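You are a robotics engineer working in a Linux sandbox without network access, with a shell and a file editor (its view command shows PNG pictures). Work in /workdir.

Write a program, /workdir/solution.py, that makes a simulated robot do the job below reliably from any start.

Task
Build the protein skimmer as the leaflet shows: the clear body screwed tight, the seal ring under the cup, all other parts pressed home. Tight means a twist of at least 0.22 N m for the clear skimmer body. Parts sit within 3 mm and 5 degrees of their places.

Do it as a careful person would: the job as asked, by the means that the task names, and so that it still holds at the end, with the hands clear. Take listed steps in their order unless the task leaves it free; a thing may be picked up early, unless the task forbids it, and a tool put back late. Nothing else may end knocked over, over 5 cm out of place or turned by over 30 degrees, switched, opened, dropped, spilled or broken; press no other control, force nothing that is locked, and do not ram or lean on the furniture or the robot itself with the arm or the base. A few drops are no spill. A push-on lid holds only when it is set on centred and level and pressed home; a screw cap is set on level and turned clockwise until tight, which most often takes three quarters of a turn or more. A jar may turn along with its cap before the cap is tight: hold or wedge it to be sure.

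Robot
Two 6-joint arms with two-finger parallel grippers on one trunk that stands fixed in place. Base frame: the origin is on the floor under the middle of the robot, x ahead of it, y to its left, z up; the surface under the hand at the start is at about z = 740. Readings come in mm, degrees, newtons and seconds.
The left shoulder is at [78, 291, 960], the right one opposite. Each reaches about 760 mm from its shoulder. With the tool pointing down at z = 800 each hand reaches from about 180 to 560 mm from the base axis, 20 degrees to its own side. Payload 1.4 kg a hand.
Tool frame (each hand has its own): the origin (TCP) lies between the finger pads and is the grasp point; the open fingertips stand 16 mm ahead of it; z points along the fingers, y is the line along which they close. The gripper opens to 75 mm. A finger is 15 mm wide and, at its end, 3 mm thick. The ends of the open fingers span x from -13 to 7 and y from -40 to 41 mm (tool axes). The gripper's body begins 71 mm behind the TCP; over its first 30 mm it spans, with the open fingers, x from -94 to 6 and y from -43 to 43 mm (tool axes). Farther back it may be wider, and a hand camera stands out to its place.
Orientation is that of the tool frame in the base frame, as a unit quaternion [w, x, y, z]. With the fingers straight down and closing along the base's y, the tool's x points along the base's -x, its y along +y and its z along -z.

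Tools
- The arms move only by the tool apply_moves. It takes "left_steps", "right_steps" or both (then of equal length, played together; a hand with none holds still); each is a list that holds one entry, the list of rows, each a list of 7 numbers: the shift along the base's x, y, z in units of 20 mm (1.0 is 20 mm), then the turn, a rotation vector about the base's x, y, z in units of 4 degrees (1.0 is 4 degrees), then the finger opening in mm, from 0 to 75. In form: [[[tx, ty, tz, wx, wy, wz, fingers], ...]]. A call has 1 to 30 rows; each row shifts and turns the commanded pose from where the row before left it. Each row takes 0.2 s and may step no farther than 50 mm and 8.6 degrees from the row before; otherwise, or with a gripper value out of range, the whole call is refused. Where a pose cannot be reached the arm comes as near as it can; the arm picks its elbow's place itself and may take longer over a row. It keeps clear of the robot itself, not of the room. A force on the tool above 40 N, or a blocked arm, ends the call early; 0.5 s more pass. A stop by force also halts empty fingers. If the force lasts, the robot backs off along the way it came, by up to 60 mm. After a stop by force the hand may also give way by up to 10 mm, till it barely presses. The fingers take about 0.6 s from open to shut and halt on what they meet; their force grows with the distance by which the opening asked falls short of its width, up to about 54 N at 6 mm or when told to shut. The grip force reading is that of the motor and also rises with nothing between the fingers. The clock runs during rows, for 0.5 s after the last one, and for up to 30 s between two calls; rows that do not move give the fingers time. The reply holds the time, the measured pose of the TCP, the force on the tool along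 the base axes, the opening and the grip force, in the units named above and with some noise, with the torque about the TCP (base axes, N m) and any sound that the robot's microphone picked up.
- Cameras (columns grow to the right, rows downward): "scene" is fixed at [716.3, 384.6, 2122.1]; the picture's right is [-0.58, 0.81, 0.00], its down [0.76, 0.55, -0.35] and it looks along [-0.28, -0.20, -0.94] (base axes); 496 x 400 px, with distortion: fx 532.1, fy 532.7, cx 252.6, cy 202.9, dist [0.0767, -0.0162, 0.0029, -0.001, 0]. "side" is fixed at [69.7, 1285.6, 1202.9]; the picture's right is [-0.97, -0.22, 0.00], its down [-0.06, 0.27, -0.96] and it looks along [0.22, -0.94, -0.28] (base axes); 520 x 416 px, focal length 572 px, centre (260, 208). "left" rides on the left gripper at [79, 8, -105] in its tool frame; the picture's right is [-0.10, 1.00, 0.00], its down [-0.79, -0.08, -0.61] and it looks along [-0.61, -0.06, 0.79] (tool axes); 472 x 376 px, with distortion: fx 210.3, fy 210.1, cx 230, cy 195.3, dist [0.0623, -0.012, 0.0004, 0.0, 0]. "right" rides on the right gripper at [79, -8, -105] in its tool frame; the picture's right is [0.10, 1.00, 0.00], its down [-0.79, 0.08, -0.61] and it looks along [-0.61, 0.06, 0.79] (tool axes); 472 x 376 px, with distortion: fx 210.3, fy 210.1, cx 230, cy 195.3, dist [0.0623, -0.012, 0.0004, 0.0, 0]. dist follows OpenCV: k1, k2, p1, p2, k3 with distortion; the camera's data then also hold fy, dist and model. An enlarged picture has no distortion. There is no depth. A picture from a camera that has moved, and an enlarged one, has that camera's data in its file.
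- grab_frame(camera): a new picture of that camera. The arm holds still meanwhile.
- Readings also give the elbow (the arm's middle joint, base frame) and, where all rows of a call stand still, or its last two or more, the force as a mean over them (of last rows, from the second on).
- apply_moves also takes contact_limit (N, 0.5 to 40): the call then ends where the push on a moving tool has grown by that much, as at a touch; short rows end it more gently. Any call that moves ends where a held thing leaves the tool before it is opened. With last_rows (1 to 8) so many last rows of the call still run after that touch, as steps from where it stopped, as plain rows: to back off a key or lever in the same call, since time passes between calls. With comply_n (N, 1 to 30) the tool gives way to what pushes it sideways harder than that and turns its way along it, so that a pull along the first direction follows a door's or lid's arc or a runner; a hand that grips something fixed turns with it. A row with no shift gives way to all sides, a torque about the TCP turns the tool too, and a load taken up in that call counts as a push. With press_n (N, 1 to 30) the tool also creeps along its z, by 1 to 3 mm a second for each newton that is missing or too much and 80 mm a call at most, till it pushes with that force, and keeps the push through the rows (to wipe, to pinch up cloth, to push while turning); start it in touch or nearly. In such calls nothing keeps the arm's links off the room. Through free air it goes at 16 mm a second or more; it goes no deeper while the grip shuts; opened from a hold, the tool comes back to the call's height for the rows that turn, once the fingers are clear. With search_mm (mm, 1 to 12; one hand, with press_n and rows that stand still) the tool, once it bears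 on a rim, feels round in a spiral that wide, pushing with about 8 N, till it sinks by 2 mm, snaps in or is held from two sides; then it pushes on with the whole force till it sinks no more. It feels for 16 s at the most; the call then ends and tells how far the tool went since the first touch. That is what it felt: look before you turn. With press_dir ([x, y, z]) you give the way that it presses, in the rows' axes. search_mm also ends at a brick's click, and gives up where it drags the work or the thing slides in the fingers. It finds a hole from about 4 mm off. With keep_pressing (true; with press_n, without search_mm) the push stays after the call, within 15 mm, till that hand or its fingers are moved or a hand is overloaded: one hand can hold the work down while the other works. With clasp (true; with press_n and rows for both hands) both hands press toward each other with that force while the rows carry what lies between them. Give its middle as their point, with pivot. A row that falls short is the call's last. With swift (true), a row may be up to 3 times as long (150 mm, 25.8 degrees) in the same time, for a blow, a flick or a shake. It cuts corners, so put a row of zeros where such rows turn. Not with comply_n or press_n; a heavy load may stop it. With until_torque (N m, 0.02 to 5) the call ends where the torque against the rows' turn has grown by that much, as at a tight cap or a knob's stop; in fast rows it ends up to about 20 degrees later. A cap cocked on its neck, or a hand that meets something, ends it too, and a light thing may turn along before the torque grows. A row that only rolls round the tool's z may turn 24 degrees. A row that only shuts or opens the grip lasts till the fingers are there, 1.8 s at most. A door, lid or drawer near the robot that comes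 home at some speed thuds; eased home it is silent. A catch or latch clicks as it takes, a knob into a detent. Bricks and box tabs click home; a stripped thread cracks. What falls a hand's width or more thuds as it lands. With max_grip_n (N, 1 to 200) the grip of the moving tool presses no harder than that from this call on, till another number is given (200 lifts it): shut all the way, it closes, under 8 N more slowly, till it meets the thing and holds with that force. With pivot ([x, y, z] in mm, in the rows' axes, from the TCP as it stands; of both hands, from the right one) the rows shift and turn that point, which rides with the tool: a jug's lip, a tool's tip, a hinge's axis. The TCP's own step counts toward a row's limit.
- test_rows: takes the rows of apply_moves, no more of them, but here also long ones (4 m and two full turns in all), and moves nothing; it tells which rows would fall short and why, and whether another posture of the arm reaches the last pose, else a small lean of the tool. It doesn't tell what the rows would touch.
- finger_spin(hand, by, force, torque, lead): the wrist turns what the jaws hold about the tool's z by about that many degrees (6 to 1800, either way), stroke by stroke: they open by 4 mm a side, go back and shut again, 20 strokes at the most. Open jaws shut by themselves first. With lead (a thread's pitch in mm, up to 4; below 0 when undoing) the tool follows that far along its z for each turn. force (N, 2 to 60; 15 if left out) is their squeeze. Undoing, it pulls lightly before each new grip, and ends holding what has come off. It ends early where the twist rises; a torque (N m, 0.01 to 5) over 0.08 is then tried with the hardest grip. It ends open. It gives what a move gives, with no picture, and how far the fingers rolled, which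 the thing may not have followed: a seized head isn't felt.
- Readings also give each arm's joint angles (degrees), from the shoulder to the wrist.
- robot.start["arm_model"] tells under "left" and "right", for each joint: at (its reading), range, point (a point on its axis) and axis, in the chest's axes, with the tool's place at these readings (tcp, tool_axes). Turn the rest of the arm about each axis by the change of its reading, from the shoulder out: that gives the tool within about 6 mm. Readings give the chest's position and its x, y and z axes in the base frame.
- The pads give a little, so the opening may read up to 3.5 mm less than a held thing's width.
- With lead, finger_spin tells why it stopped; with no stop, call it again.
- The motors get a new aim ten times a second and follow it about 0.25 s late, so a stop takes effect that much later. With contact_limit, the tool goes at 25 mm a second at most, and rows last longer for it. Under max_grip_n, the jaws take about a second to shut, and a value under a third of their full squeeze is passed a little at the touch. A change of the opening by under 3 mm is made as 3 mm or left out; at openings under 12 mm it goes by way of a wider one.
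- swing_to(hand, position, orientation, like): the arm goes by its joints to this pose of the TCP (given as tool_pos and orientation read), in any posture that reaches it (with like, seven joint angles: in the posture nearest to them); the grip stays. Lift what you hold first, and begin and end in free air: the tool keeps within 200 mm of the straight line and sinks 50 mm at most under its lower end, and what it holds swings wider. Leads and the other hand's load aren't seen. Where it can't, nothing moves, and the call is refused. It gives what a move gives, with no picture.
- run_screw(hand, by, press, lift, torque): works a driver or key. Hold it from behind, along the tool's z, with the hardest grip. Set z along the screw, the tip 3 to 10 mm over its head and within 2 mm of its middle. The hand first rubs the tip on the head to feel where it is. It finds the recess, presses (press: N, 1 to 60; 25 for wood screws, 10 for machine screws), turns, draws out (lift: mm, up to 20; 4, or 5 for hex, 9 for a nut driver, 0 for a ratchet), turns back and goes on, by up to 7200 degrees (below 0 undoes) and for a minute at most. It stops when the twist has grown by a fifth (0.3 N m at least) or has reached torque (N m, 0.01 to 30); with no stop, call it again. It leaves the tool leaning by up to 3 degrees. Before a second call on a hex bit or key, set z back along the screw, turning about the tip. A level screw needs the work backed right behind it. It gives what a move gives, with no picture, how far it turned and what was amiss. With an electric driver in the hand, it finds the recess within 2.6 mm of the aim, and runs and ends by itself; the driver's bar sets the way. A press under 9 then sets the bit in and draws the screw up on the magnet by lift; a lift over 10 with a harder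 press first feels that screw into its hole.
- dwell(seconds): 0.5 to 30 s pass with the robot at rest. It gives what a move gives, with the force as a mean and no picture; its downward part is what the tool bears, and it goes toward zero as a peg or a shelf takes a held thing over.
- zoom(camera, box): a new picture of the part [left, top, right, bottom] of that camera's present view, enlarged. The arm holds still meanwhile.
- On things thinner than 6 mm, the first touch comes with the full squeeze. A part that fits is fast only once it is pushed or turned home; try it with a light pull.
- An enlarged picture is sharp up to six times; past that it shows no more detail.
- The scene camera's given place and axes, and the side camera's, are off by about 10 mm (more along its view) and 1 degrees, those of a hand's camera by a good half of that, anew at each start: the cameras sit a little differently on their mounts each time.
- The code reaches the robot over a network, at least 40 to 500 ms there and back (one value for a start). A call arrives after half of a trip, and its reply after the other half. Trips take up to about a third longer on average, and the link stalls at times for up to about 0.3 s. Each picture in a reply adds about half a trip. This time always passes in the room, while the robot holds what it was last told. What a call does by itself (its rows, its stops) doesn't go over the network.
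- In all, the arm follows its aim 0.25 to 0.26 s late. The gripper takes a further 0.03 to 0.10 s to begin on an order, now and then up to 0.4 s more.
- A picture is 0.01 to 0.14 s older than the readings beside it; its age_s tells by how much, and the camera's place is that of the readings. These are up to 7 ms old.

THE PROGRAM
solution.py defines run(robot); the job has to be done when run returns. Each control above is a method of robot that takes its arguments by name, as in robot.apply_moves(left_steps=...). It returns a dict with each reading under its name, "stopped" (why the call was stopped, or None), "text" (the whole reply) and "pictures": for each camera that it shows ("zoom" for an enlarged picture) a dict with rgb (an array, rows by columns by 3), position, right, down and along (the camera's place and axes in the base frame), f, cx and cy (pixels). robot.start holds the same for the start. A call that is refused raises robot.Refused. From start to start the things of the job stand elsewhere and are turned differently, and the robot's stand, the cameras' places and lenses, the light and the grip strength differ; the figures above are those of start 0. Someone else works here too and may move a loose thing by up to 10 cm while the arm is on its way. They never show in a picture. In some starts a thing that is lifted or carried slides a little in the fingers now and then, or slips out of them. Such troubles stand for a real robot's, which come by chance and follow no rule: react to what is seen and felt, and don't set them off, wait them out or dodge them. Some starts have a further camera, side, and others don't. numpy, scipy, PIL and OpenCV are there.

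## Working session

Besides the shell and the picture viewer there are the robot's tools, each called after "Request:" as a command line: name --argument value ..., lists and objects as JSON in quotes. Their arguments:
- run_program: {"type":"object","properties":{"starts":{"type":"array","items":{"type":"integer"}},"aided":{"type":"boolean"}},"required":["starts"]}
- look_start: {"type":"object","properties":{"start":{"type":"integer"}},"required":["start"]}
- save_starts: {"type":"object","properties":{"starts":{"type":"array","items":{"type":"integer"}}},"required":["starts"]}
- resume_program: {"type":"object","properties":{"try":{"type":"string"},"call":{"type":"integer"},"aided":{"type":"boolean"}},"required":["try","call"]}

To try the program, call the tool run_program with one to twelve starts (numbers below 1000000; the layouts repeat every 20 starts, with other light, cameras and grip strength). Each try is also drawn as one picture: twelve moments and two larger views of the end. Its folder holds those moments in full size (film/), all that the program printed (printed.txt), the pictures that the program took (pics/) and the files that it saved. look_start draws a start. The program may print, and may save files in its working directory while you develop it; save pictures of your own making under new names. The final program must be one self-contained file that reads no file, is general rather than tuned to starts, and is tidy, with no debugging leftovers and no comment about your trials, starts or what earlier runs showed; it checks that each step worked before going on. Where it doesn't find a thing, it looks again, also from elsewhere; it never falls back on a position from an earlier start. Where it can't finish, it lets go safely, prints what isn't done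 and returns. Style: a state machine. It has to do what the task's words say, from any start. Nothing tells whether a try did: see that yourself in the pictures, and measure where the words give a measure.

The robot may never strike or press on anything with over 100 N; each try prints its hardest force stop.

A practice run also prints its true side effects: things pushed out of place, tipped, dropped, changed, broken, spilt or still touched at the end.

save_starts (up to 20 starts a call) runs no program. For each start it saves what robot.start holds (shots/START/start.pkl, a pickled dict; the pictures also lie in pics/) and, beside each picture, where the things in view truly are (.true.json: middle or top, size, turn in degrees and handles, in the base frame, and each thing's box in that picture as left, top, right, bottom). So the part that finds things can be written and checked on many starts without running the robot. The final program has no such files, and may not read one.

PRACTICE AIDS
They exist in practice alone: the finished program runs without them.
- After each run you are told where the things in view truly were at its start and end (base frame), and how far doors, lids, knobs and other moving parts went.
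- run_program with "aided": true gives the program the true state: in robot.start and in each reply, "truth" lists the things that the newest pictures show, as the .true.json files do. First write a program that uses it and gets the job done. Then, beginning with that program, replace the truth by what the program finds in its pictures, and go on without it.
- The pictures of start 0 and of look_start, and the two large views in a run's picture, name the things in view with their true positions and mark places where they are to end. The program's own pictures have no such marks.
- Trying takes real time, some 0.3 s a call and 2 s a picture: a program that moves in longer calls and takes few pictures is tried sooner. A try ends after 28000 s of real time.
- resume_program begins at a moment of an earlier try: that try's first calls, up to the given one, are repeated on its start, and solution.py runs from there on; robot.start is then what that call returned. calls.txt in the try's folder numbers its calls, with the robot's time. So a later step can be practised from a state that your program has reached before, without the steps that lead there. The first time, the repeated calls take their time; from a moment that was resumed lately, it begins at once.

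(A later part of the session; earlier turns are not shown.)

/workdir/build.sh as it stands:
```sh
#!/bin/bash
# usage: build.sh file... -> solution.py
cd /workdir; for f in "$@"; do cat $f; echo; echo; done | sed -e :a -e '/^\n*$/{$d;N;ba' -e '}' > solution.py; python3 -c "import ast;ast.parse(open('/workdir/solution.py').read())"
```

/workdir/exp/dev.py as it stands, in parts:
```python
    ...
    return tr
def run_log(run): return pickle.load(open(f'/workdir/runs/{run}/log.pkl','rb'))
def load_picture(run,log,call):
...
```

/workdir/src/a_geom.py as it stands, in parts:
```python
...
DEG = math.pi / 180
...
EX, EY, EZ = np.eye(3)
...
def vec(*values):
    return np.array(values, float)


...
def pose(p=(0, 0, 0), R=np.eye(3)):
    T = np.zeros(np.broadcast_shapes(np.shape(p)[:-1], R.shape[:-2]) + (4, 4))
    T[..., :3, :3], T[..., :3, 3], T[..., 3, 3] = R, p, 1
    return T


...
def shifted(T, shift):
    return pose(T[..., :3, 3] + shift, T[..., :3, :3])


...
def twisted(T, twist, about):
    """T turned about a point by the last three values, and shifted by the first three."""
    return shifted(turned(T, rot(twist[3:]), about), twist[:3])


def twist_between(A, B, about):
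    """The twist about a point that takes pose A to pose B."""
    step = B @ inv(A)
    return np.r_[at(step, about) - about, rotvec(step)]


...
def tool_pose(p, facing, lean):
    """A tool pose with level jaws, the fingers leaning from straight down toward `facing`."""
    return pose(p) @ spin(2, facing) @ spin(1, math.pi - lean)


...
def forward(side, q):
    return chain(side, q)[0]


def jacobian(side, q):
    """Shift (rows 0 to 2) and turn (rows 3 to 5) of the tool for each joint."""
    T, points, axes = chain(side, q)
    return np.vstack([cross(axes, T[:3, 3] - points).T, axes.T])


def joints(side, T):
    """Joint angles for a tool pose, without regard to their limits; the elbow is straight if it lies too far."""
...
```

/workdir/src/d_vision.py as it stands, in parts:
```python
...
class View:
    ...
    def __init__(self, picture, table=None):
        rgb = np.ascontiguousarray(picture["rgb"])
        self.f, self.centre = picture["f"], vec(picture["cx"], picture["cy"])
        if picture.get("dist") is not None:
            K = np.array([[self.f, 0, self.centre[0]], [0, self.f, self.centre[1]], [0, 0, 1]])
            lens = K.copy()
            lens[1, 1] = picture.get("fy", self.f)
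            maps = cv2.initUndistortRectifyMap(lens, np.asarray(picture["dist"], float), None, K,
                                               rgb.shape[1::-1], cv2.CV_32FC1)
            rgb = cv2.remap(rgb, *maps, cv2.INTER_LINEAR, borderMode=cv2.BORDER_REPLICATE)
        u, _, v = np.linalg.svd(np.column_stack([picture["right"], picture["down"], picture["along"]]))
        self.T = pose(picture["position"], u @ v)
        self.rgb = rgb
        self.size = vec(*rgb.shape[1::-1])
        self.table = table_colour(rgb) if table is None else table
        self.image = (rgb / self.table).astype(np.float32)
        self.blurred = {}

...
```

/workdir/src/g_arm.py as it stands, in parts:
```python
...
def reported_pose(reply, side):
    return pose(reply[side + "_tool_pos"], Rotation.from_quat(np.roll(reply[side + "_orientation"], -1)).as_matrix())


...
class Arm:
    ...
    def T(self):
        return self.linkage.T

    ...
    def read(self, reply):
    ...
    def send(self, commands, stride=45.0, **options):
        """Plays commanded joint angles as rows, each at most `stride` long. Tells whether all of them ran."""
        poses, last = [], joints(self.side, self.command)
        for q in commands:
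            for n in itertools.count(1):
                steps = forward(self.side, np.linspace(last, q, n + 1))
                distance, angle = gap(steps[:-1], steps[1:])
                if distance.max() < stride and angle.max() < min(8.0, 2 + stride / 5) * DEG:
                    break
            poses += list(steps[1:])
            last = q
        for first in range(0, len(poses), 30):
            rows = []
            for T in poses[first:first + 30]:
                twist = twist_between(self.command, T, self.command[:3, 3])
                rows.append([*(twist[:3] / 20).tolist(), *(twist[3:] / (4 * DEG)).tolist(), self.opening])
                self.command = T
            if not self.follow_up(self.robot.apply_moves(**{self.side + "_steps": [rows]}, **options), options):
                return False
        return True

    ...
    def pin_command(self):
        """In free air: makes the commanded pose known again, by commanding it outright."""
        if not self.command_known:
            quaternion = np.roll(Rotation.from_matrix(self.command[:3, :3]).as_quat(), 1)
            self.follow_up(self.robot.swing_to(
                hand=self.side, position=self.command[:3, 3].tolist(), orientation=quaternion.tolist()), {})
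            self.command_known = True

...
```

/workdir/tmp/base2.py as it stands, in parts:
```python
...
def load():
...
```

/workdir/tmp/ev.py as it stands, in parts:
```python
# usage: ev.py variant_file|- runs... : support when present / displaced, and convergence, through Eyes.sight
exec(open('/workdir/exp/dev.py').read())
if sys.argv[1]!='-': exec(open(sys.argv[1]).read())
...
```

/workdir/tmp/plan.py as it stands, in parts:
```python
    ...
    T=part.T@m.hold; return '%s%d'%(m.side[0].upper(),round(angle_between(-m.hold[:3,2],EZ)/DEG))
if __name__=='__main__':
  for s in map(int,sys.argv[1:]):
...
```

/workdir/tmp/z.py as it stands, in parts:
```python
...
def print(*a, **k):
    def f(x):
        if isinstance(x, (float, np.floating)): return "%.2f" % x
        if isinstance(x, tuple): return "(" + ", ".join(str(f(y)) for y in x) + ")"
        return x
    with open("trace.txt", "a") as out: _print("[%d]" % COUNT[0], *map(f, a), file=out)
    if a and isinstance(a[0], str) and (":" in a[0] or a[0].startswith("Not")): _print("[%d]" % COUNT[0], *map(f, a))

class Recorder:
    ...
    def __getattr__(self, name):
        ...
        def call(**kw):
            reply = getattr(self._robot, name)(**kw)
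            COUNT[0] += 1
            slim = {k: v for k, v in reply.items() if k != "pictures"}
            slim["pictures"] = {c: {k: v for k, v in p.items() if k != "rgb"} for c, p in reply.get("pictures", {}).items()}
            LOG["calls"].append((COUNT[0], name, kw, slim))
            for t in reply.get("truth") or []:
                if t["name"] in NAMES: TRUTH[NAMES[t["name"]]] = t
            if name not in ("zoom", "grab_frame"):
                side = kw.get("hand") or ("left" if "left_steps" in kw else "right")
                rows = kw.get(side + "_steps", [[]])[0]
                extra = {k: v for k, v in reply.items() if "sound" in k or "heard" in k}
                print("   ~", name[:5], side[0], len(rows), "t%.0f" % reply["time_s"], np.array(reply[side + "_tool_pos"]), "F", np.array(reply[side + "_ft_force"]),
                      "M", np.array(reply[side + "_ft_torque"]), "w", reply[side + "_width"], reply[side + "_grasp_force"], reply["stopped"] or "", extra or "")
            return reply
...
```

```bash
cd /workdir && cat exp/dev.py | head -70; ls runs/014_start14; grep -v "^\[[0-9]*\]    o" runs/014_start14/trace.txt | cut -c1-170 | sed -n 1,12p; sed -n '/== line_up body/,$p' runs/014_start14/trace.txt | cut -c1-190 | head -75
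```

```text
# offline helpers
import glob, os, json, pickle, time, sys
def tool_axes(f,l): return tool_pose((0,0,0),f,l)[:3,:3]
for _f in sorted(glob.glob('/workdir/src/[a-y]_*.py')): exec(compile(open(_f).read(),_f,'exec'))
exec(open('/workdir/exp/common.py').read())
def draw(view,things,world=None,scale=2,crop=None):
    world=things if world is None else world
    im=cv2.resize(np.clip(view.rgb*(150/view.table.max()),0,255).astype(np.uint8),None,fx=scale,fy=scale,interpolation=cv2.INTER_CUBIC)
    for t in things:
        o=Outline(view,t,world,spacing=4)
        for p,tr in zip(o.pixels(),o.trust):
            cv2.circle(im,(int(((p[0]+.5)*scale-.5)*16),int(((p[1]+.5)*scale-.5)*16)),14,(0,255,0) if tr==1 else (255,255,0),-1,cv2.LINE_AA,4)
    return im
def sheet(ims,cols,name='/workdir/tmp/a.png'):
    h=max(i.shape[0] for i in ims); w=max(i.shape[1] for i in ims)
    ims=[cv2.copyMakeBorder(i,0,h-i.shape[0],0,w-i.shape[1],0) for i in ims]
    while len(ims)%cols: ims.append(ims[0]*0)
    cv2.imwrite(name,np.vstack([np.hstack(ims[i:i+cols]) for i in range(0,len(ims),cols)])[:,:,::-1])
def aim_view(view,things,world,reach):
    sh,sc=best_shifts(view,things,world,reach)[0],0
    u=view.project(things[0].origin)
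    view.T=turned(view.T,turn_onto(view.rays(u+sh),view.rays(u)),view.origin)
    return sh,sc
def calibrate(make,params,items,iters=3,reaches=(4,3),fixed=(),prior=1.5,verbose=True):
    """items: (view, thing, extra world, freedom factory); thing.shape is set from make(params)"""
    names=[n for n in params if n not in fixed]; p0=dict(params)
    for it in range(iters):
        shape=make(params); H=np.eye(len(names))/prior**2; g=np.array([(p0[n]-params[n])/prior**2 for n in names]); sup=[]
        alts=[make({**params,n:params[n]+0.02}) for n in names]
        for view,thing,extra,mk in items:
            if hasattr(thing,'w'): shape=make(params,thing.w); alts=[make({**params,n:params[n]+0.02},thing.w) for n in names]
            thing.shape=shape; world=[thing]+extra
            fr=mk(view,thing); sup+=fit([(view,thing)],world,[fr],reaches)
            o=Outline(view,thing,world,spacing=3)
            if len(o)<10: continue
            o.search(reaches[-1]); m,w=o.misfit(1.5); sl=o.slopes(); pts=o.points()
            Jp=np.c_[sl,cross(pts-fr.pivot,sl)]@fr.basis*(1 if thing in fr.members else -1)
            sp=3*norm(thing.origin-view.origin)/view.f
            def allpts(sh):
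                return [ (at(T,p),t@T[:3,:3].T) for s in sh if s.fitted for T in [thing.T@s.place] for p,t in s.edges(at(inv(T),view.origin),sp)]
            A=allpts(shape); P=np.vstack([a[0] for a in A])
            from scipy.spatial import cKDTree
            idx=cKDTree(P).query(pts)[1]; J=[]
            for alt in alts:
                B=allpts(alt)
                if len(B)==len(A) and all(len(a[0])==len(b[0]) for a,b in zip(A,B)): D=np.vstack([b[0] for b in B])[idx]-pts
                else:
                    Q=np.vstack([b[0] for b in B]); D=Q[cKDTree(Q).query(pts)[1]]-pts
                j=(D*sl).sum(1)/0.02
                j[np.abs(j)>3*np.linalg.norm(sl,axis=1)]=0
                J.append(j)
            J=np.array(J).T; w=w/2
            Hpp=Jp.T@(Jp*w[:,None])+np.eye(6); Hps=Jp.T@(J*w[:,None])
            H+=J.T@(J*w[:,None])-Hps.T@np.linalg.solve(Hpp,Hps)
            g+=J.T@(m*w)-Hps.T@np.linalg.solve(Hpp,Jp.T@(m*w)-fr.used)
        d=np.linalg.solve(H,g); sd=np.sqrt(np.diag(np.linalg.inv(H)))
        for n,x in zip(names,d): params[n]=params[n]+float(x)
        if verbose: print('support',np.mean(sup).round(3),np.min(sup).round(3),'step',np.abs(d).max().round(2))
    print({n:round(params[n],2) for n in params}); print('weak',[(n,round(float(s),2)) for n,s in zip(names,sd) if s>0.15])
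    for view,thing,*_ in items: thing.shape=make(params,thing.w) if hasattr(thing,'w') else make(params)
    return params
NAMES={'skimmer base':'base','black seal ring':'ring','red bubble plate':'plate','clear skimmer body':'body','collection cup':'cup','red cup lid':'lid','grey drain pipe':'pipe','red level knob':'knob','blue air tube':'tube','white air muffler':'muffler','skimmer parts holder':'holder'}
def true_pose(t):
    n=NAMES[t['name']]; c=vec(*t['centre']); H=t['size'][2]
    if n in('base','holder'): R=rot(EZ*t['yaw']*DEG)
    elif t['tilt']>45: R=turn_onto(EZ,heading(t['yaw']*DEG)*math.sin(t['tilt']*DEG)+EZ*math.cos(t['tilt']*DEG))
    else: R=np.eye(3)
    T=pose(c-R[:,2]*H/2,R)
    if t['tilt']==0: T[2,3]=t['foot_top_z'][0]
    return T
calls.txt
film
film.png
log.pkl
pics
printed.txt
solution.py
trace.txt
[0] == survey   wall 0 cpu 0
[1]    ~ apply l 16 t4 [ 150.3  522.1 1019.2] F [0.8 1.7 1.3] M [0.08 0.01 0.09] w 75.00 0.00  
[2]    ~ swing l 0 t5 [ 149.9  521.3 1019.3] F [0.6 0.5 0. ] M [ 0.04  0.06 -0.02] w 75.00 0.00  
[3]    ~ apply r 4 t6 [ 149.5 -520.2 1016.1] F [-0.3  2.6 -3.2] M [-0.04  0.05 -0.01] w 75.00 0.00  
[4]    ~ swing r 0 t7 [ 149.2 -520.3 1017.4] F [ 0.   0.4 -1.5] M [-0.02 -0.01  0.02] w 75.00 0.00  
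[25] == calibrate   wall 35 cpu 15
[28]    ~ apply l 8 t28 [286.  248.7 998.8] F [-2.5  0.6 -0.5] M [-0.05  0.07 -0.01] w 75.00 0.10  
[30]    ~ apply l 9 t31 [351.9 131.8 997.5] F [-1.7  1.4  0.9] M [0.06 0.02 0.04] w 75.00 0.10  
[32]    ~ apply l 16 t35 [346.6 326.5 999.7] F [-4.3 -1.5 -0.9] M [ 0.02 -0.02 -0.04] w 75.00 0.00  
[34]    ~ apply l 8 t38 [336.7 198.4 997.3] F [0.7 0.1 0.4] M [-0.07  0.05 -0.01] w 75.00 0.00  
[36]    ~ apply l 11 t41 [ 148.4  519.6 1017.6] F [-0.4 -3.3 -2.3] M [0.04 0.04 0.08] w 75.00 0.00  
[39]    ~ apply r 8 t44 [ 288.3 -251.4  999. ] F [-4.3 -1.2 -2.3] M [ 0.1  -0.03  0.06] w 75.00 0.00  
[133] == line_up body right wall 189 cpu 43
[134]    ~ apply r 25 t193 [380.4 -73.2 960.1] F [1.4 1.8 0.5] M [-0.07  0.06 -0.02] w 37.20 55.90  
[135]    o look right fingers 0.95/1/91/0.5; body 0.65/0/65/0.0
[136]    o look right base 0.92/1/268/1.6
[137]    ~ apply l 14 t197 [387.6 138.2 939.2] F [-1.9  1.1  1.3] M [ 0.03  0.01 -0.03] w 75.00 0.20  
[138]    o glance left pipe-; base 0.68/0/156/1.1; body 0.74/0/50/0.8; holder 0.80/0/70/0.9; tube 1.00/1/30/1.4; plate 0.44/0/58/0.2; lid 0.95/0/47/0.3; cup-; ring 0.46/0/29/0.2; knob 0.98/0
[139]    o look right base 0.95/0/216/0.1; body 0.84/0/116/0.2
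[140]    o look left base 0.82/2/312/1.3; body 0.87/0/105/0.9
[141]    ~ apply r 4 t199 [381.5 -74.8 942.5] F [-0.2 -0.4 -0.3] M [-0.07  0.03  0.06] w 37.20 56.20  
[142]    ~ apply r 4 t201 [381.6 -74.  941. ] F [-3.1 -3.6 -1.3] M [-0.02 -0.05  0.05] w 37.20 55.60  
[143]    ~ apply r 4 t202 [382.4 -75.8 942.3] F [-3.7 -3.5 -2.1] M [-0.01 -0.02 -0.02] w 37.20 55.70  
[144]    ~ apply r 4 t204 [383.7 -74.1 946.6] F [ 1.4 -0.2 -0.9] M [-0.04 -0.01  0.05] w 37.20 55.60  
[145]    o look right base 0.96/8/185/2.9; body 0.74/0/200/0.1
[146]    o look left base 0.80/4/651/0.6; body 0.84/1/183/0.7
[147]    ~ apply r 4 t206 [382.1 -74.  944.3] F [-0.5 -0.5  0.8] M [-0.05  0.    0.  ] w 37.20 55.80  
[148]    o look right base 0.97/2/211/0.6; body 0.72/0/197/0.2
[149]    o look left base 0.81/1/659/0.2; body 0.84/0/186/0.3
[150]    ~ apply r 4 t208 [381.  -74.6 919.9] F [ 0.5 -0.1  1.3] M [-0.04 -0.02  0.03] w 37.20 55.60  
[151]    ~ apply r 4 t209 [380.7 -73.3 920.6] F [-0.5 -1.2 -0.2] M [-0.01 -0.04  0.02] w 37.20 55.90  
[152]    ~ apply r 4 t211 [379.3 -72.8 919.5] F [-1.7 -3.  -1.4] M [-0.03 -0.03  0.  ] w 37.20 55.80  
[153]    ~ apply r 4 t212 [382.5 -73.  921.6] F [-0.5  0.5  0.4] M [-0.03  0.04  0.04] w 37.20 55.90  
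[154]    o look right base 0.97/0/198/0.7; body 0.74/0/208/0.2
[155]    o look left base 0.81/1/525/0.3; body 0.81/0/172/0.8
[156]    ~ apply r 4 t214 [380.2 -73.2 917.7] F [-3.3 -4.2 -1.7] M [ 0.08 -0.03  0.07] w 37.20 55.50  
[157]    ~ apply r 4 t216 [380.9 -74.5 920.2] F [0.7 0.8 0.7] M [-0.02  0.01  0.01] w 37.20 55.70  
[158]    ~ apply r 4 t217 [381.8 -73.5 922.8] F [1.4 0.5 1.5] M [-0.03  0.06  0.06] w 37.20 55.60  
[159]    ~ apply r 4 t218 [382.3 -74.1 920.6] F [0.9 0.4 0.3] M [-0.03  0.    0.08] w 37.20 55.40  
[160]    o look right base 0.97/1/195/0.7; body 0.73/0/205/0.2
[161]    o look left base 0.81/1/511/0.3; body 0.81/0/165/0.8
[162]    ~ apply r 4 t220 [381.  -73.3 922.7] F [1.4 0.2 0.4] M [0.   0.   0.05] w 37.20 55.80  
[163]    ~ apply r 4 t222 [380.6 -73.6 919.2] F [-0.9 -1.8 -0.7] M [-0.08  0.01  0.04] w 37.20 55.20  
[164]    ~ apply r 4 t223 [380.6 -75.3 917.8] F [0.7 0.4 0.3] M [-0.02 -0.02  0.04] w 37.20 55.80  
[165]    ~ apply r 4 t225 [380.8 -73.8 922.7] F [ 0.5 -0.1  0.3] M [-0.04 -0.02  0.03] w 37.20 55.80  
[166]    o look right base 0.97/0/218/0.4; body 0.75/0/210/0.2
[167]    o look left base 0.78/1/568/0.3; body 0.82/0/169/0.7
[168]    ~ apply r 4 t227 [381.8 -73.4 921. ] F [ 1.  -0.2  0.9] M [-0.05  0.    0.03] w 37.20 55.60  
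[169]    ~ apply r 4 t228 [380.1 -73.  918.2] F [0.4 0.7 0.3] M [-0.01  0.01  0.04] w 37.20 56.20  
[170]    ~ apply r 4 t230 [380.8 -74.5 918.8] F [-2.8 -2.4 -1.1] M [-0.03 -0.03  0.01] w 37.20 56.20  
[171]    ~ apply r 4 t231 [381.3 -72.5 921.1] F [1.3 0.2 1.3] M [-0.05  0.02  0.02] w 37.20 55.80  
[172]    o look right base 0.97/0/217/0.3; body 0.73/0/205/0.1
[173]    o look left base 0.80/0/506/0.3; body 0.79/0/161/0.7
[173]    truth [379.0, -72.0, 856.0] 0 -116.00 [788.0, 924.0] base [379.0, -73.0, 773.0] 118.00 0
[173] == screw body right wall 238 cpu 46
[174]    ~ apply r 6 t234 [380.4 -73.4 911.5] F [ 1.5 -0.1  2.5] M [0.   0.35 0.06] w 37.20 55.10  
[174] entered (0.13, 5.53, 0.17)
[175]    ~ apply r 4 t235 [380.4 -74.  909.7] F [-1.7 -0.3 13.1] M [-0.28  0.26 -0.03] w 37.20 56.00  
[176]    o look right base 0.97/9/219/2.4; body 0.75/1/213/0.2
[177]    o look left base 0.76/0/443/0.1; body 0.74/4/144/1.6
[177] seen (0.24, 5.01, 0.32)
[178]    ~ apply r 8 t239 [380.3 -75.1 909.8] F [-0.2 -0.6 14.5] M [0.05 0.23 0.09] w 37.20 55.80  
[178] turned -80.40 (0.62, 4.54, 0.20)
[179]    ~ apply r 8 t241 [379.5 -75.3 910.2] F [ 1.9  0.4 13.2] M [ 0.13 -0.14  0.06] w 37.20 55.10  
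[179] turned -104.42 (0.78, 4.42, 0.08)
[180]    ~ apply r 8 t244 [378.6 -75.8 909.9] F [-3.7 -0.3 12.1] M [-0.1  -0.05  0.08] w 37.20 55.70  
[180] turned -128.23 (1.07, 3.70, 0.17)
[181]    ~ apply r 8 t246 [377.7 -75.5 910.3] F [ 4.9  2.8 16.7] M [0.04 0.23 0.1 ] w 37.20 56.00  
[181] turned -152.06 (2.02, 3.79, 0.33)
[182]    ~ apply r 8 t249 [377.1 -74.9 910.3] F [ 3.2  2.8 14.2] M [-0.14  0.19  0.09] w 37.20 56.10  
[182] turned -176.00 (2.59, 3.69, 0.22)
[183]    ~ apply r 8 t251 [376.6 -74.4 909.9] F [ 1.4  1.6 10.7] M [-0.31  0.23  0.09] w 37.20 55.40  
[183] turned 159.74 (3.64, 3.32, 0.43)
[184]    o look right base 0.91/2/263/3.6; body 0.87/0/113/0.2
[185]    o look left base 0.85/0/251/0.6; body 0.95/1/131/1.4
[185] base [378.41 -73.26] 117.61 (0.16, 4.01, 0.06)
[186]    ~ apply r 4 t253 [376.3 -73.9 912. ] F [ 0.6  1.9 -1.5] M [-0.3   0.13  0.07] w 37.20 55.50  
[187]    ~ apply r 2 t254 [377.4 -73.2 912.9] F [ 0.2  0.1 -0.7] M [0.01 0.02 0.03] w 53.00 0.00  
[188]    ~ apply r 9 t257 [377.5 -75.6 915.7] F [-2.6 -2.4 -0.9] M [ 0.04 -0.01 -0.11] w 53.00 0.10  
[189]    ~ apply r 4 t258 [377.7 -75.6 916.3] F [0.2 0.6 1.1] M [-0.03 -0.01  0.02] w 53.00 0.10  
[190]    ~ apply r 4 t260 [378.9 -75.5 913.8] F [0.4 0.5 1.2] M [-0.04  0.01  0.01] w 53.00 0.10  
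[191]    ~ apply r 4 t261 [376.2 -75.  911.4] F [-0.5 -0.3  0.9] M [-0.05  0.02  0.03] w 53.00 0.10  
[192]    ~ apply r 2 t262 [375.4 -74.2 911.5] F [-0.6 -1.2  0.2] M [0.06 0.02 0.03] w 36.70 55.70  
[193]    ~ apply r 4 t264 [375.7 -74.1 909.8] F [ 0.3 -0.4 14.4] M [ 0.35 -0.15  0.02] w 36.70 56.20  
[194]    ~ apply r 8 t266 [375.8 -73.8 909.7] F [ 1.6  0.7 14.3] M [ 0.21 -0.29  0.06] w 36.70 55.90  
[194] turned 176.03 (1.87, 4.17, 0.24)
[195]    ~ apply r 8 t268 [375.7 -72.8 909.3] F [ 2.9  1.7 16.1] M [-0.21  0.08  0.07] w 36.50 55.90  
```

View /workdir/start0/pics/000_scene.png

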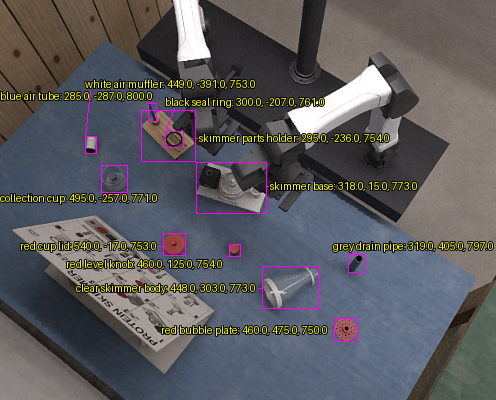

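```bash
cd /workdir && cat > tmp/fr.py <<'E'
exec(open('/workdir/exp/dev.py').read())
np.set_printoptions(precision=2,suppress=True,linewidth=200)
def history(run):
    log=pickle.load(open(f'/workdir/runs/{run}/log.pkl','rb'))
    cmd={}; out=[]
    for n,name,kw,r in log['calls']:
        if name=='swing_to':
            s=kw['hand']; cmd[s]=pose(kw['position'],Rotation.from_quat(np.roll(kw['orientation'],-1)).as_matrix())
            out.append((n,s,joints(s,cmd[s])[None],joints(s,reported_pose(r,s)),r,kw))
        elif name=='apply_moves':
            s='left' if 'left_steps' in kw else 'right'
            if s not in cmd: continue
            qs=[]
            for row in kw[s+'_steps'][0]:
                cmd[s]=twisted(cmd[s],np.r_[np.array(row[:3])*20,np.array(row[3:6])*4*DEG],cmd[s][:3,3]); qs.append(joints(s,cmd[s]))
            out.append((n,s,np.array(qs),joints(s,reported_pose(r,s)),r,kw))
            if r['stopped']: del cmd[s]
    return out
if __name__=='__main__':
    H=history(sys.argv[1]); a,b=map(int,sys.argv[2:4]); last={}
    for n,s,qs,q,r,kw in H:
        if a<=n<=b and s in last:
            print(n,s[0],'lag',(qs[-1]-q)/DEG,'last',(qs[-1]-qs[max(-3,-len(qs))])/DEG,'dq',(q-last[s])/DEG)
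        last[s]=q
E
export OMP_NUM_THREADS=1; python3 tmp/fr.py 014_start14 141 171
```

```text
141 r lag [ 0.12  0.36  0.3  -0.21  0.1   0.04] last [ 0.8   1.66  1.69 -1.57  0.96  0.88] dq [-0.43  0.6   3.05 -3.02  0.37 -0.44]
142 r lag [-0.04  0.04  0.21 -0.15 -0.02  0.04] last [ 0.78  1.65  1.65 -1.57  0.95  0.86] dq [ 0.05  0.28 -0.09 -0.04  0.06 -0.1 ]
143 r lag [ 0.1   0.23 -0.18  0.05 -0.07  0.29] last [ 0.76  1.62  1.65 -1.56  0.94  0.86] dq [-0.26 -0.41  0.32 -0.16 -0.03 -0.26]
144 r lag [ 0.11  0.4   0.38 -0.13 -0.13  0.14] last [ 0.77  1.63  1.62 -1.55  0.94  0.87] dq [ 0.06 -0.1  -0.84  0.32 -0.    0.32]
147 r lag [ 0.18  0.19  0.69 -0.54 -0.04  0.5 ] last [ 0.77  1.64  1.65 -1.56  0.93  0.86] dq [ 0.12  0.36 -0.02  0.32  0.11 -0.14]
150 r lag [ 0.22  0.34  0.23 -0.21  0.1   0.45] last [ 0.78  1.64  1.55 -1.54  0.93  0.88] dq [ 0.07 -0.02  5.6  -5.72 -0.06  0.07]
151 r lag [ 0.21  0.29  0.38 -0.29 -0.02  0.14] last [ 0.79  1.65  1.5  -1.51  0.96  0.89] dq [ 0.06  0.15 -0.43  0.25  0.26  0.37]
152 r lag [ 0.03  0.21  0.26 -0.35 -0.12  0.16] last [ 0.79  1.65  1.51 -1.51  0.95  0.87] dq [ 0.18  0.04  0.19  0.02  0.02 -0.23]
153 r lag [ 0.07  0.15  0.64 -0.31  0.21  0.  ] last [ 0.78  1.64  1.51 -1.52  0.94  0.86] dq [-0.16  0.01 -0.44 -0.09 -0.41  0.11]
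156 r lag [ 0.06  0.11  0.06  0.04 -0.23  0.21] last [ 0.78  1.64  1.52 -1.52  0.96  0.86] dq [-0.05 -0.02  0.83 -0.46  0.6  -0.21]
157 r lag [ 0.05  0.16  0.04 -0.18  0.02  0.4 ] last [ 0.78  1.64  1.49 -1.49  0.93  0.87] dq [ 0.01 -0.11 -0.33  0.48 -0.51 -0.09]
158 r lag [ 0.09  0.28  0.44 -0.42 -0.04  0.1 ] last [ 0.77  1.64  1.48 -1.5   0.94  0.88] dq [-0.05 -0.09 -0.49  0.16  0.17  0.46]
159 r lag [ 0.15  0.34  0.2  -0.17  0.11  0.5 ] last [ 0.78  1.64  1.5  -1.51  0.94  0.87] dq [-0.04  0.03  0.48 -0.44 -0.15 -0.56]
162 r lag [ 0.13  0.41  0.6  -0.5  -0.03  0.14] last [ 0.78  1.65  1.49 -1.51  0.95  0.88] dq [ 0.1  -0.15 -0.3   0.42  0.26  0.35]
163 r lag [ 0.03  0.4   0.13 -0.07  0.09  0.29] last [ 0.78  1.65  1.51 -1.52  0.94  0.87] dq [ 0.09  0.08  0.71 -0.62 -0.19 -0.32]
164 r lag [ 0.2   0.52 -0.59  0.49  0.05  0.16] last [ 0.77  1.65  1.49 -1.5   0.95  0.88] dq [-0.24 -0.11  0.47 -0.32  0.11  0.17]
165 r lag [ 0.1   0.64 -0.1  -0.11  0.15  0.55] last [ 0.78  1.66  1.45 -1.47  0.95  0.87] dq [ 0.2  -0.03 -1.07  1.05 -0.11 -0.47]
168 r lag [ 0.25  0.37  0.36 -0.35 -0.02  0.44] last [ 0.78  1.67  1.46 -1.49  0.96  0.9 ] dq [-0.16  0.28 -0.08 -0.22  0.25 -0.01]
169 r lag [ 0.01  0.28 -0.08  0.02  0.18  0.35] last [ 0.78  1.66  1.49 -1.51  0.95  0.9 ] dq [ 0.33 -0.07  0.8  -0.6  -0.29  0.08]
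170 r lag [ 0.12  0.33 -0.38  0.25  0.25  0.17] last [ 0.77  1.65  1.47 -1.49  0.96  0.89] dq [-0.25 -0.17  0.11 -0.04  0.04  0.11]
171 r lag [ 0.1   0.25  0.08 -0.05  0.03  0.6 ] last [ 0.77  1.65  1.45 -1.48  0.96  0.88] dq [ 0.05  0.09 -0.72  0.5   0.3  -0.56]
```

```bash
cd /workdir && cat > tmp/fr2.py <<'E'
exec(open('/workdir/tmp/fr.py').read().split("if __name__")[0])
H=history(sys.argv[1]); a,b=map(int,sys.argv[2:4])
K=vec(80,80,80,16,10,10)
for n,s,qs,q,r,kw in H:
    if a<=n<=b:
        J=jacobian(s,q); w=np.r_[np.array(r[s+'_ft_force'])/1000,r[s+'_ft_torque']]; tau=J.T@w
        tw=twist_between(forward(s,qs[-1]),forward(s,q),forward(s,q)[:3,3])
        print(n,s[0],'lag',(qs[-1]-q)/DEG,'tau',-tau,'err',tw[:3],tw[3:]/DEG)
E
export OMP_NUM_THREADS=1; python3 tmp/fr2.py 014_start14 141 171; python3 - <<'E'
import pickle
L=pickle.load(open('/workdir/runs/014_start14/log.pkl','rb'))
print(L['calls'][163][3]['text'][:1500]); print(L['calls'][163][2])
E
```

```text
141 r lag [ 0.12  0.36  0.3  -0.21  0.1   0.04] tau [ 0.02 -0.19 -0.24 -0.17  0.05  0.04] err [ 1.06 -0.51  3.71] [ 0.22 -0.4  -0.08]
142 r lag [-0.04  0.04  0.21 -0.15 -0.02  0.04] tau [ 0.41 -0.55 -1.47 -1.1   0.1  -0.15] err [0.02 0.48 1.18] [ 0.08 -0.06  0.08]
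143 r lag [ 0.1   0.23 -0.18  0.05 -0.07  0.29] tau [ 0.32 -0.86 -1.77 -1.2  -0.03 -0.24] err [ 0.08 -0.63  0.7 ] [ 0.13 -0.03  0.19]
144 r lag [ 0.11  0.4   0.38 -0.13 -0.13  0.14] tau [ 0.33 -0.34 -0.01  0.21  0.18  0.1 ] err [1.16 0.48 4.16] [ 0.53 -0.41  0.03]
147 r lag [ 0.18  0.19  0.69 -0.54 -0.04  0.5 ] tau [ 0.05  0.25 -0.01 -0.21  0.08 -0.03] err [ 1.53 -0.24  4.19] [ 0.26 -0.22  0.32]
150 r lag [ 0.22  0.34  0.23 -0.21  0.1   0.45] tau [0.11 0.48 0.39 0.05 0.16 0.04] err [ 1.67 -0.92  3.29] [ 0.18 -0.34  0.24]
151 r lag [ 0.21  0.29  0.38 -0.29 -0.02  0.14] tau [ 0.25 -0.1  -0.34 -0.26  0.12 -0.03] err [ 1.45 -0.59  3.47] [ 0.27 -0.27 -0.07]
152 r lag [ 0.03  0.21  0.26 -0.35 -0.12  0.16] tau [ 0.57 -0.65 -1.22 -0.77  0.17 -0.14] err [-0.08  0.09  2.44] [ 0.17 -0.01  0.13]
153 r lag [ 0.07  0.15  0.64 -0.31  0.21  0.  ] tau [-0.31  0.1   0.04 -0.06 -0.1   0.03] err [2.02 0.36 3.91] [ 0.16 -0.5  -0.06]
156 r lag [ 0.06  0.11  0.06  0.04 -0.23  0.21] tau [ 0.53 -0.78 -1.77 -1.18  0.06 -0.15] err [0.34 0.61 0.77] [ 0.32 -0.01  0.14]
157 r lag [ 0.05  0.16  0.04 -0.18  0.02  0.4 ] tau [-0.11  0.28  0.43  0.23  0.01  0.05] err [ 0.15 -0.41  1.28] [ 0.01 -0.03  0.36]
158 r lag [ 0.09  0.28  0.44 -0.42 -0.04  0.1 ] tau [0.1  0.54 0.67 0.26 0.14 0.12] err [ 0.68 -0.05  3.7 ] [ 0.22 -0.2   0.02]
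159 r lag [ 0.15  0.34  0.2  -0.17  0.11  0.5 ] tau [-0.01  0.13  0.31  0.2   0.08  0.12] err [ 1.45 -0.56  3.12] [ 0.17 -0.34  0.36]
162 r lag [ 0.13  0.41  0.6  -0.5  -0.03  0.14] tau [0.2  0.19 0.42 0.28 0.15 0.11] err [1.24 0.05 5.23] [ 0.36 -0.36  0.02]
163 r lag [ 0.03  0.4   0.13 -0.07  0.09  0.29] tau [ 0.33 -0.4  -0.74 -0.5   0.15 -0.04] err [0.92 0.13 3.19] [ 0.24 -0.4   0.26]
164 r lag [ 0.2   0.52 -0.59  0.49  0.05  0.16] tau [-0.01  0.15  0.29  0.19  0.07  0.07] err [ 0.71 -1.44  0.83] [ 0.24 -0.35 -0.05]
165 r lag [ 0.1   0.64 -0.1  -0.11  0.15  0.55] tau [0.12 0.11 0.15 0.06 0.12 0.04] err [ 0.67 -0.98  3.84] [ 0.19 -0.43  0.45]
168 r lag [ 0.25  0.37  0.36 -0.35 -0.02  0.44] tau [0.26 0.33 0.35 0.11 0.21 0.06] err [ 1.61 -0.85  3.96] [ 0.27 -0.28  0.18]
169 r lag [ 0.01  0.28 -0.08  0.02  0.18  0.35] tau [-0.17  0.13  0.27  0.17 -0.03  0.07] err [ 0.52 -0.35  1.6 ] [ 0.02 -0.29  0.34]
170 r lag [ 0.12  0.33 -0.38  0.25  0.25  0.17] tau [ 0.13 -0.56 -1.27 -0.88 -0.01 -0.15] err [ 0.64 -1.48  0.68] [-0.06 -0.31  0.06]
171 r lag [ 0.1   0.25  0.08 -0.05  0.03  0.6 ] tau [0.21 0.48 0.57 0.21 0.2  0.07] err [ 1.06 -0.13  1.96] [ 0.17 -0.23  0.5 ]
time_s: 223.2
left_tool_pos: [387.5, 138.0, 939.3]
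left_orientation: [0.288, 0.656, 0.638, -0.282]
left_ft_force: [0.1, 1.3, 0.4]
left_ft_torque: [0.06, -0.01, 0.02]
left_width: 75.0
left_grasp_force: 0.2
left_joint angles: [11.9, 11.7, 0.0, 106.3, 49.5, 43.8, -74.3]
left_elbow: [132.1, 285.0, 1219.1]
right_tool_pos: [380.6, -75.3, 917.8]
right_orientation: [0.002, 0.884, -0.467, -0.01]
right_ft_force: [0.7, 0.4, 0.3]
right_ft_torque: [-0.02, -0.02, 0.04]
right_width: 37.2
right_grasp_force: 55.8
right_joint angles: [41.0, 28.8, 0.0, 82.4, 69.5, 89.0, -83.3]
right_elbow: [171.1, -203.0, 1191.0]
right joints allow a turn about the tool's z of: [210.0, -30.0]
chest position: [0.1, -0.1, 960.0]
chest axes: [[1.0, 0.0, 0.0], [0.0, 1.0, 0.0], [0.0, 0.0, 1.0]]
{'right_steps': [[[0.3415590059338086, -0.2582998902980734, 0.9436146800664232, 0.10258918697136742, -0.45476891585724905, -0.0011795162912259585, 0.0], [-2.842170943040401e-15, 2.842170943040401e-15, 5.684341886080802e-15, 0.0, 0.0, 0.0, 0.0], [-0.2768705998658533, 0.20039209412448217, -0.7582340782234723, -0.10157777750007792, 0.42332334498588364, -0.025924641211975012, 0.0], [-0.05291002988218736, 0.05145275416687127, -0.1376373579451638, 0.010746349350387534, 0.04369729983731267, -0.0006418341311354704, 0.0]]]}
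```

```bash
cd /workdir && cat > exp/e6.py <<'E'
np.set_printoptions(precision=2, suppress=True, linewidth=200, legacy="1.25")
def run(robot):
    s="right"; T=tool_pose((380,-75,960),0.6,0.0)
    def show(tag,r):
        M=pose(r[s+"_tool_pos"], Rotation.from_quat(np.roll(r[s+"_orientation"], -1)).as_matrix())
        tw=twist_between(cmd[0],M,M[:3,3]); print(tag,'%.1f'%r['time_s'],tw[:3],tw[3:]/DEG,(joints(s,cmd[0])-joints(s,M))/DEG)
    cmd=[T]
    def send(Ts,tag):
        rows=[]
        for X in Ts:
            tw=twist_between(cmd[0],X,cmd[0][:3,3]); rows.append([*(tw[:3]/20).tolist(),*(tw[3:]/(4*DEG)).tolist(),75]); cmd[0]=X
        show(tag,robot.apply_moves(right_steps=[rows]))
    robot.swing_to(hand="left",position=[200,400,1020],orientation=[0,0,1,0])
    show('swing',robot.swing_to(hand=s,position=T[:3,3].tolist(),orientation=np.roll(Rotation.from_matrix(T[:3,:3]).as_quat(),1).tolist()))
    for _ in range(3): send([T],'zero')
    show('dwell',robot.dwell(seconds=3))
    for _ in range(5): send([shifted(T,EZ*z) for z in (16,16,2,0)],'fast')
    for _ in range(2): show('dwell',robot.dwell(seconds=1))
    for _ in range(5): send([shifted(T,EZ*z) for z in [14,14]+list(np.linspace(10,0,16))],'slow')
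    show('dwell',robot.dwell(seconds=3))
    for k in range(1,11): send([shifted(T,-EZ*0.4*k)],'creep%.1f'%(0.4*k))
    q=joints(s,T); band=vec(0.25,0.7,0.5,0.45,0.35,0.35)*DEG
    for k in range(5): send([forward(s,q+band*a*(-1)**i) for i,a in enumerate(np.r_[np.linspace(2,0.3,15),0])],'dither')
    for k in range(5): send([forward(s,q+band*a*(-1)**i) for i,a in enumerate(np.r_[np.linspace(2,0.5,10),0]) for _ in range(2)],'dither2')
E
./build.sh src/a_geom.py exp/e6.py
```

```text
(no output)
```

Request:
run_program --starts '[14]'

```text
start 14: the program ran to its end; ended at 97 s after 39 calls; force stops 0; side effects: none; picture: runs/015_start14/film.png
truly, at the start (base frame, mm): skimmer base middle [379.0, -73.0, 773.0], turned 118.0 degrees; black seal ring middle [490.0, -277.0, 761.0], turned -95.0 degrees; red bubble plate middle [442.0, 105.0, 750.0], turned 33.0 degrees; clear skimmer body middle [590.0, 346.0, 773.0], turned -113.0 degrees; collection cup middle [357.0, -410.0, 771.0], turned 176.0 degrees; red cup lid middle [589.0, -237.0, 753.0], turned -87.0 degrees; grey drain pipe middle [405.0, 335.0, 797.0], turned -87.0 degrees; red level knob middle [543.0, -30.0, 754.0], turned -100.0 degrees; blue air tube middle [482.0, -359.0, 800.0], turned -95.0 degrees; white air muffler middle [440.0, -473.0, 753.0], turned -160.0 degrees; skimmer parts holder middle [487.0, -307.0, 754.0], turned -95.0 degrees
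truly, at the end (base frame, mm): skimmer base middle [379.0, -73.0, 773.0], turned 118.0 degrees; black seal ring middle [490.0, -277.0, 761.0], turned -95.0 degrees; red bubble plate middle [442.0, 105.0, 750.0], turned 33.0 degrees; clear skimmer body middle [590.0, 346.0, 773.0], turned -113.0 degrees; collection cup middle [357.0, -410.0, 771.0], turned 176.0 degrees; red cup lid middle [589.0, -237.0, 753.0], turned -87.0 degrees; grey drain pipe middle [405.0, 335.0, 797.0], turned -87.0 degrees; red level knob middle [543.0, -30.0, 754.0], turned -100.0 degrees; blue air tube middle [482.0, -359.0, 800.0], turned -95.0 degrees; white air muffler middle [440.0, -473.0, 753.0], turned -160.0 degrees; skimmer parts holder middle [487.0, -307.0, 754.0], turned -95.0 degrees; leaflet middle [786.0, 40.0, 873.0], turned -97.0 degrees
-0.23  0.5  -0.13 -0.44 -0.01]
dwell 18.1 [-0.    2.2   0.42] [0.44 0.14 0.06] [-0.08 -0.23  0.5  -0.13 -0.44 -0.01]
dwell 19.7 [-0.    2.2   0.42] [0.44 0.14 0.06] [-0.08 -0.23  0.5  -0.13 -0.44 -0.01]
slow 23.9 [-0.92  1.41 -2.08] [0.34 0.46 0.17] [-0.03 -0.17 -0.23  0.22 -0.54  0.14]
slow 28.1 [-0.82  1.31 -2.59] [0.34 0.46 0.17] [-0.01 -0.16 -0.37  0.34 -0.54  0.16]
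slow 32.3 [-1.33  1.31 -2.68] [0.3  0.57 0.17] [-0.04 -0.17 -0.4   0.27 -0.58  0.14]
slow 36.5 [-1.34  1.21 -3.18] [0.3  0.57 0.17] [-0.03 -0.13 -0.57  0.41 -0.58  0.15]
slow 40.8 [-1.75  1.41 -3.78] [0.16 0.65 0.17] [-0.11 -0.22 -0.58  0.36 -0.5   0.07]
dwell 44.4 [-1.75  1.41 -3.88] [0.16 0.65 0.17] [-0.11 -0.22 -0.61  0.39 -0.5   0.07]
creep0.4 45.2 [-1.74  1.3  -3.48] [0.16 0.65 0.17] [-0.09 -0.22 -0.52  0.3  -0.5   0.08]
creep0.8 46.0 [-1.23  1.72 -3.18] [0.34 0.46 0.17] [-0.08 -0.11 -0.59  0.51 -0.54  0.09]
creep1.2 46.8 [-1.54  1.91 -3.98] [0.19 0.54 0.17] [-0.16 -0.22 -0.61  0.5  -0.47  0.02]
creep1.6 47.6 [-1.34  1.51 -3.78] [0.19 0.54 0.17] [-0.1  -0.21 -0.58  0.46 -0.47  0.08]
creep2.0 48.4 [-1.66  1.51 -4.58] [0.16 0.65 0.17] [-0.11 -0.25 -0.72  0.53 -0.5   0.07]
creep2.4 49.2 [-1.65  1.41 -4.28] [0.16 0.65 0.17] [-0.1  -0.24 -0.66  0.46 -0.5   0.08]
creep2.8 50.0 [-1.55  1.41 -3.78] [0.16 0.65 0.17] [-0.09 -0.29 -0.47  0.32 -0.5   0.09]
creep3.2 50.9 [-1.05  1.71 -4.58] [0.19 0.54 0.17] [-0.1  -0.3  -0.61  0.58 -0.47  0.08]
creep3.6 51.7 [-1.25  1.81 -4.18] [0.16 0.65 0.17] [-0.11 -0.42 -0.34  0.32 -0.5   0.07]
creep4.0 52.5 [-1.36  1.51 -4.88] [0.16 0.65 0.06] [-0.07 -0.32 -0.66  0.55 -0.5  -0.01]
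dither 56.3 [-0.51 -0.61 -2.9 ] [-0.18  0.19  0.06] [ 0.01  0.03 -0.76  0.48  0.04  0.07]
dither 60.1 [ 0.69 -1.21 -2.  ] [-0.14  0.08 -0.19] [ 0.17 -0.06 -0.38  0.3   0.07 -0.02]
dither 63.9 [ 0.88 -0.92 -3.6 ] [-0.32  0.26  0.06] [ 0.12 -0.43 -0.18  0.21  0.11  0.18]
dither 68.0 [1.  0.2 0.7] [ 0.   -0.    0.17] [ 0.04 -0.33  0.7  -0.38  0.    0.21]
dither 71.8 [ 0.69 -0.3  -1.7 ] [-0.07  0.22 -0.19] [ 0.13 -0.33  0.12 -0.01 -0.07 -0.06]
dither2 76.8 [ 1.21  0.61 -1.29] [ 0.1  -0.33  0.17] [-0.03  0.06 -0.34  0.61  0.11  0.14]
dither2 81.8 [-0.11 -1.42 -3.29] [-0.32  0.26  0.06] [ 0.09 -0.1  -0.67  0.37  0.11  0.16]
dither2 87.0 [ 1.7 -1.2 -2.3] [-0.11 -0.03  0.06] [ 0.21 -0.17 -0.25  0.39  0.11  0.27]
dither2 92.0 [ 0.19  0.09 -2.9 ] [-0.29  0.15  0.06] [-0.06 -0.32 -0.19  0.22  0.15  0.01]
dither2 97.0 [ 1.8  -0.61 -1.5 ] [-0.11 -0.03 -0.08] [ 0.17 -0.34  0.21  0.09  0.11  0.09]
```

```bash
cd /workdir && head -14 runs/015_start14/printed.txt
```

```text
swing 3.3 [-0.71  1.17  2.71] [ 0.65 -0.16  0.32] [-0.05  0.49 -0.1   0.12 -0.44  0.27]
zero 4.1 [-1.11  1.27  2.61] [ 0.62 -0.05  0.32] [-0.07  0.44 -0.06  0.02 -0.48  0.24]
zero 4.9 [-1.11  1.27  2.61] [ 0.62 -0.05  0.32] [-0.07  0.44 -0.06  0.02 -0.48  0.24]
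zero 5.8 [-1.11  1.27  2.61] [ 0.62 -0.05  0.32] [-0.07  0.44 -0.06  0.02 -0.48  0.24]
dwell 9.4 [-1.11  1.27  2.61] [ 0.62 -0.05  0.32] [-0.07  0.44 -0.06  0.02 -0.48  0.24]
fast 10.8 [-1.4   1.48  2.22] [0.4  0.24 0.28] [-0.12  0.03  0.46 -0.46 -0.47  0.17]
fast 12.2 [-1.    2.47  3.22] [0.4  0.24 0.28] [-0.19 -0.3   1.24 -0.91 -0.47  0.09]
fast 13.7 [-1.09  1.78  2.62] [0.37 0.35 0.17] [-0.1  -0.26  1.02 -0.83 -0.51  0.07]
fast 15.1 [-0.81  1.51 -1.59] [0.37 0.35 0.06] [-0.04 -0.1  -0.22  0.24 -0.51  0.03]
fast 16.5 [-0.    2.2   0.42] [0.44 0.14 0.06] [-0.08 -0.23  0.5  -0.13 -0.44 -0.01]
dwell 18.1 [-0.    2.2   0.42] [0.44 0.14 0.06] [-0.08 -0.23  0.5  -0.13 -0.44 -0.01]
dwell 19.7 [-0.    2.2   0.42] [0.44 0.14 0.06] [-0.08 -0.23  0.5  -0.13 -0.44 -0.01]
slow 23.9 [-0.92  1.41 -2.08] [0.34 0.46 0.17] [-0.03 -0.17 -0.23  0.22 -0.54  0.14]
slow 28.1 [-0.82  1.31 -2.59] [0.34 0.46 0.17] [-0.01 -0.16 -0.37  0.34 -0.54  0.16]
```

```bash
cd /workdir && python3 - <<'E'
s=open('exp/e6.py').read()
i=s.index("    show('swing'")
s=s[:i]+'''    def swing(X,tag):
        cmd[0]=X; show(tag,robot.swing_to(hand=s,position=X[:3,3].tolist(),orientation=np.roll(Rotation.from_matrix(X[:3,:3]).as_quat(),1).tolist()))
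    swing(T,'swing')
    for _ in range(5):
        swing(shifted(T,EZ*14),'  up'); swing(T,'down')
    for _ in range(5): send([shifted(T,EZ*z) for z in list(np.linspace(1,12,12))+list(np.linspace(11,0,12))],'small')
    for _ in range(3):
        send([shifted(T,EZ*z) for z in (30,0,30,0,30,10,8,6,4,2,1,0)],'big'); swing(T,'  pin')
    for k in range(1,11): swing(shifted(T,-EZ*0.6*k),'creep%.1f'%(0.6*k))
'''
open('exp/e7.py','w').write(s)
E
./build.sh src/a_geom.py exp/e7.py
```

```text
(no output)
```

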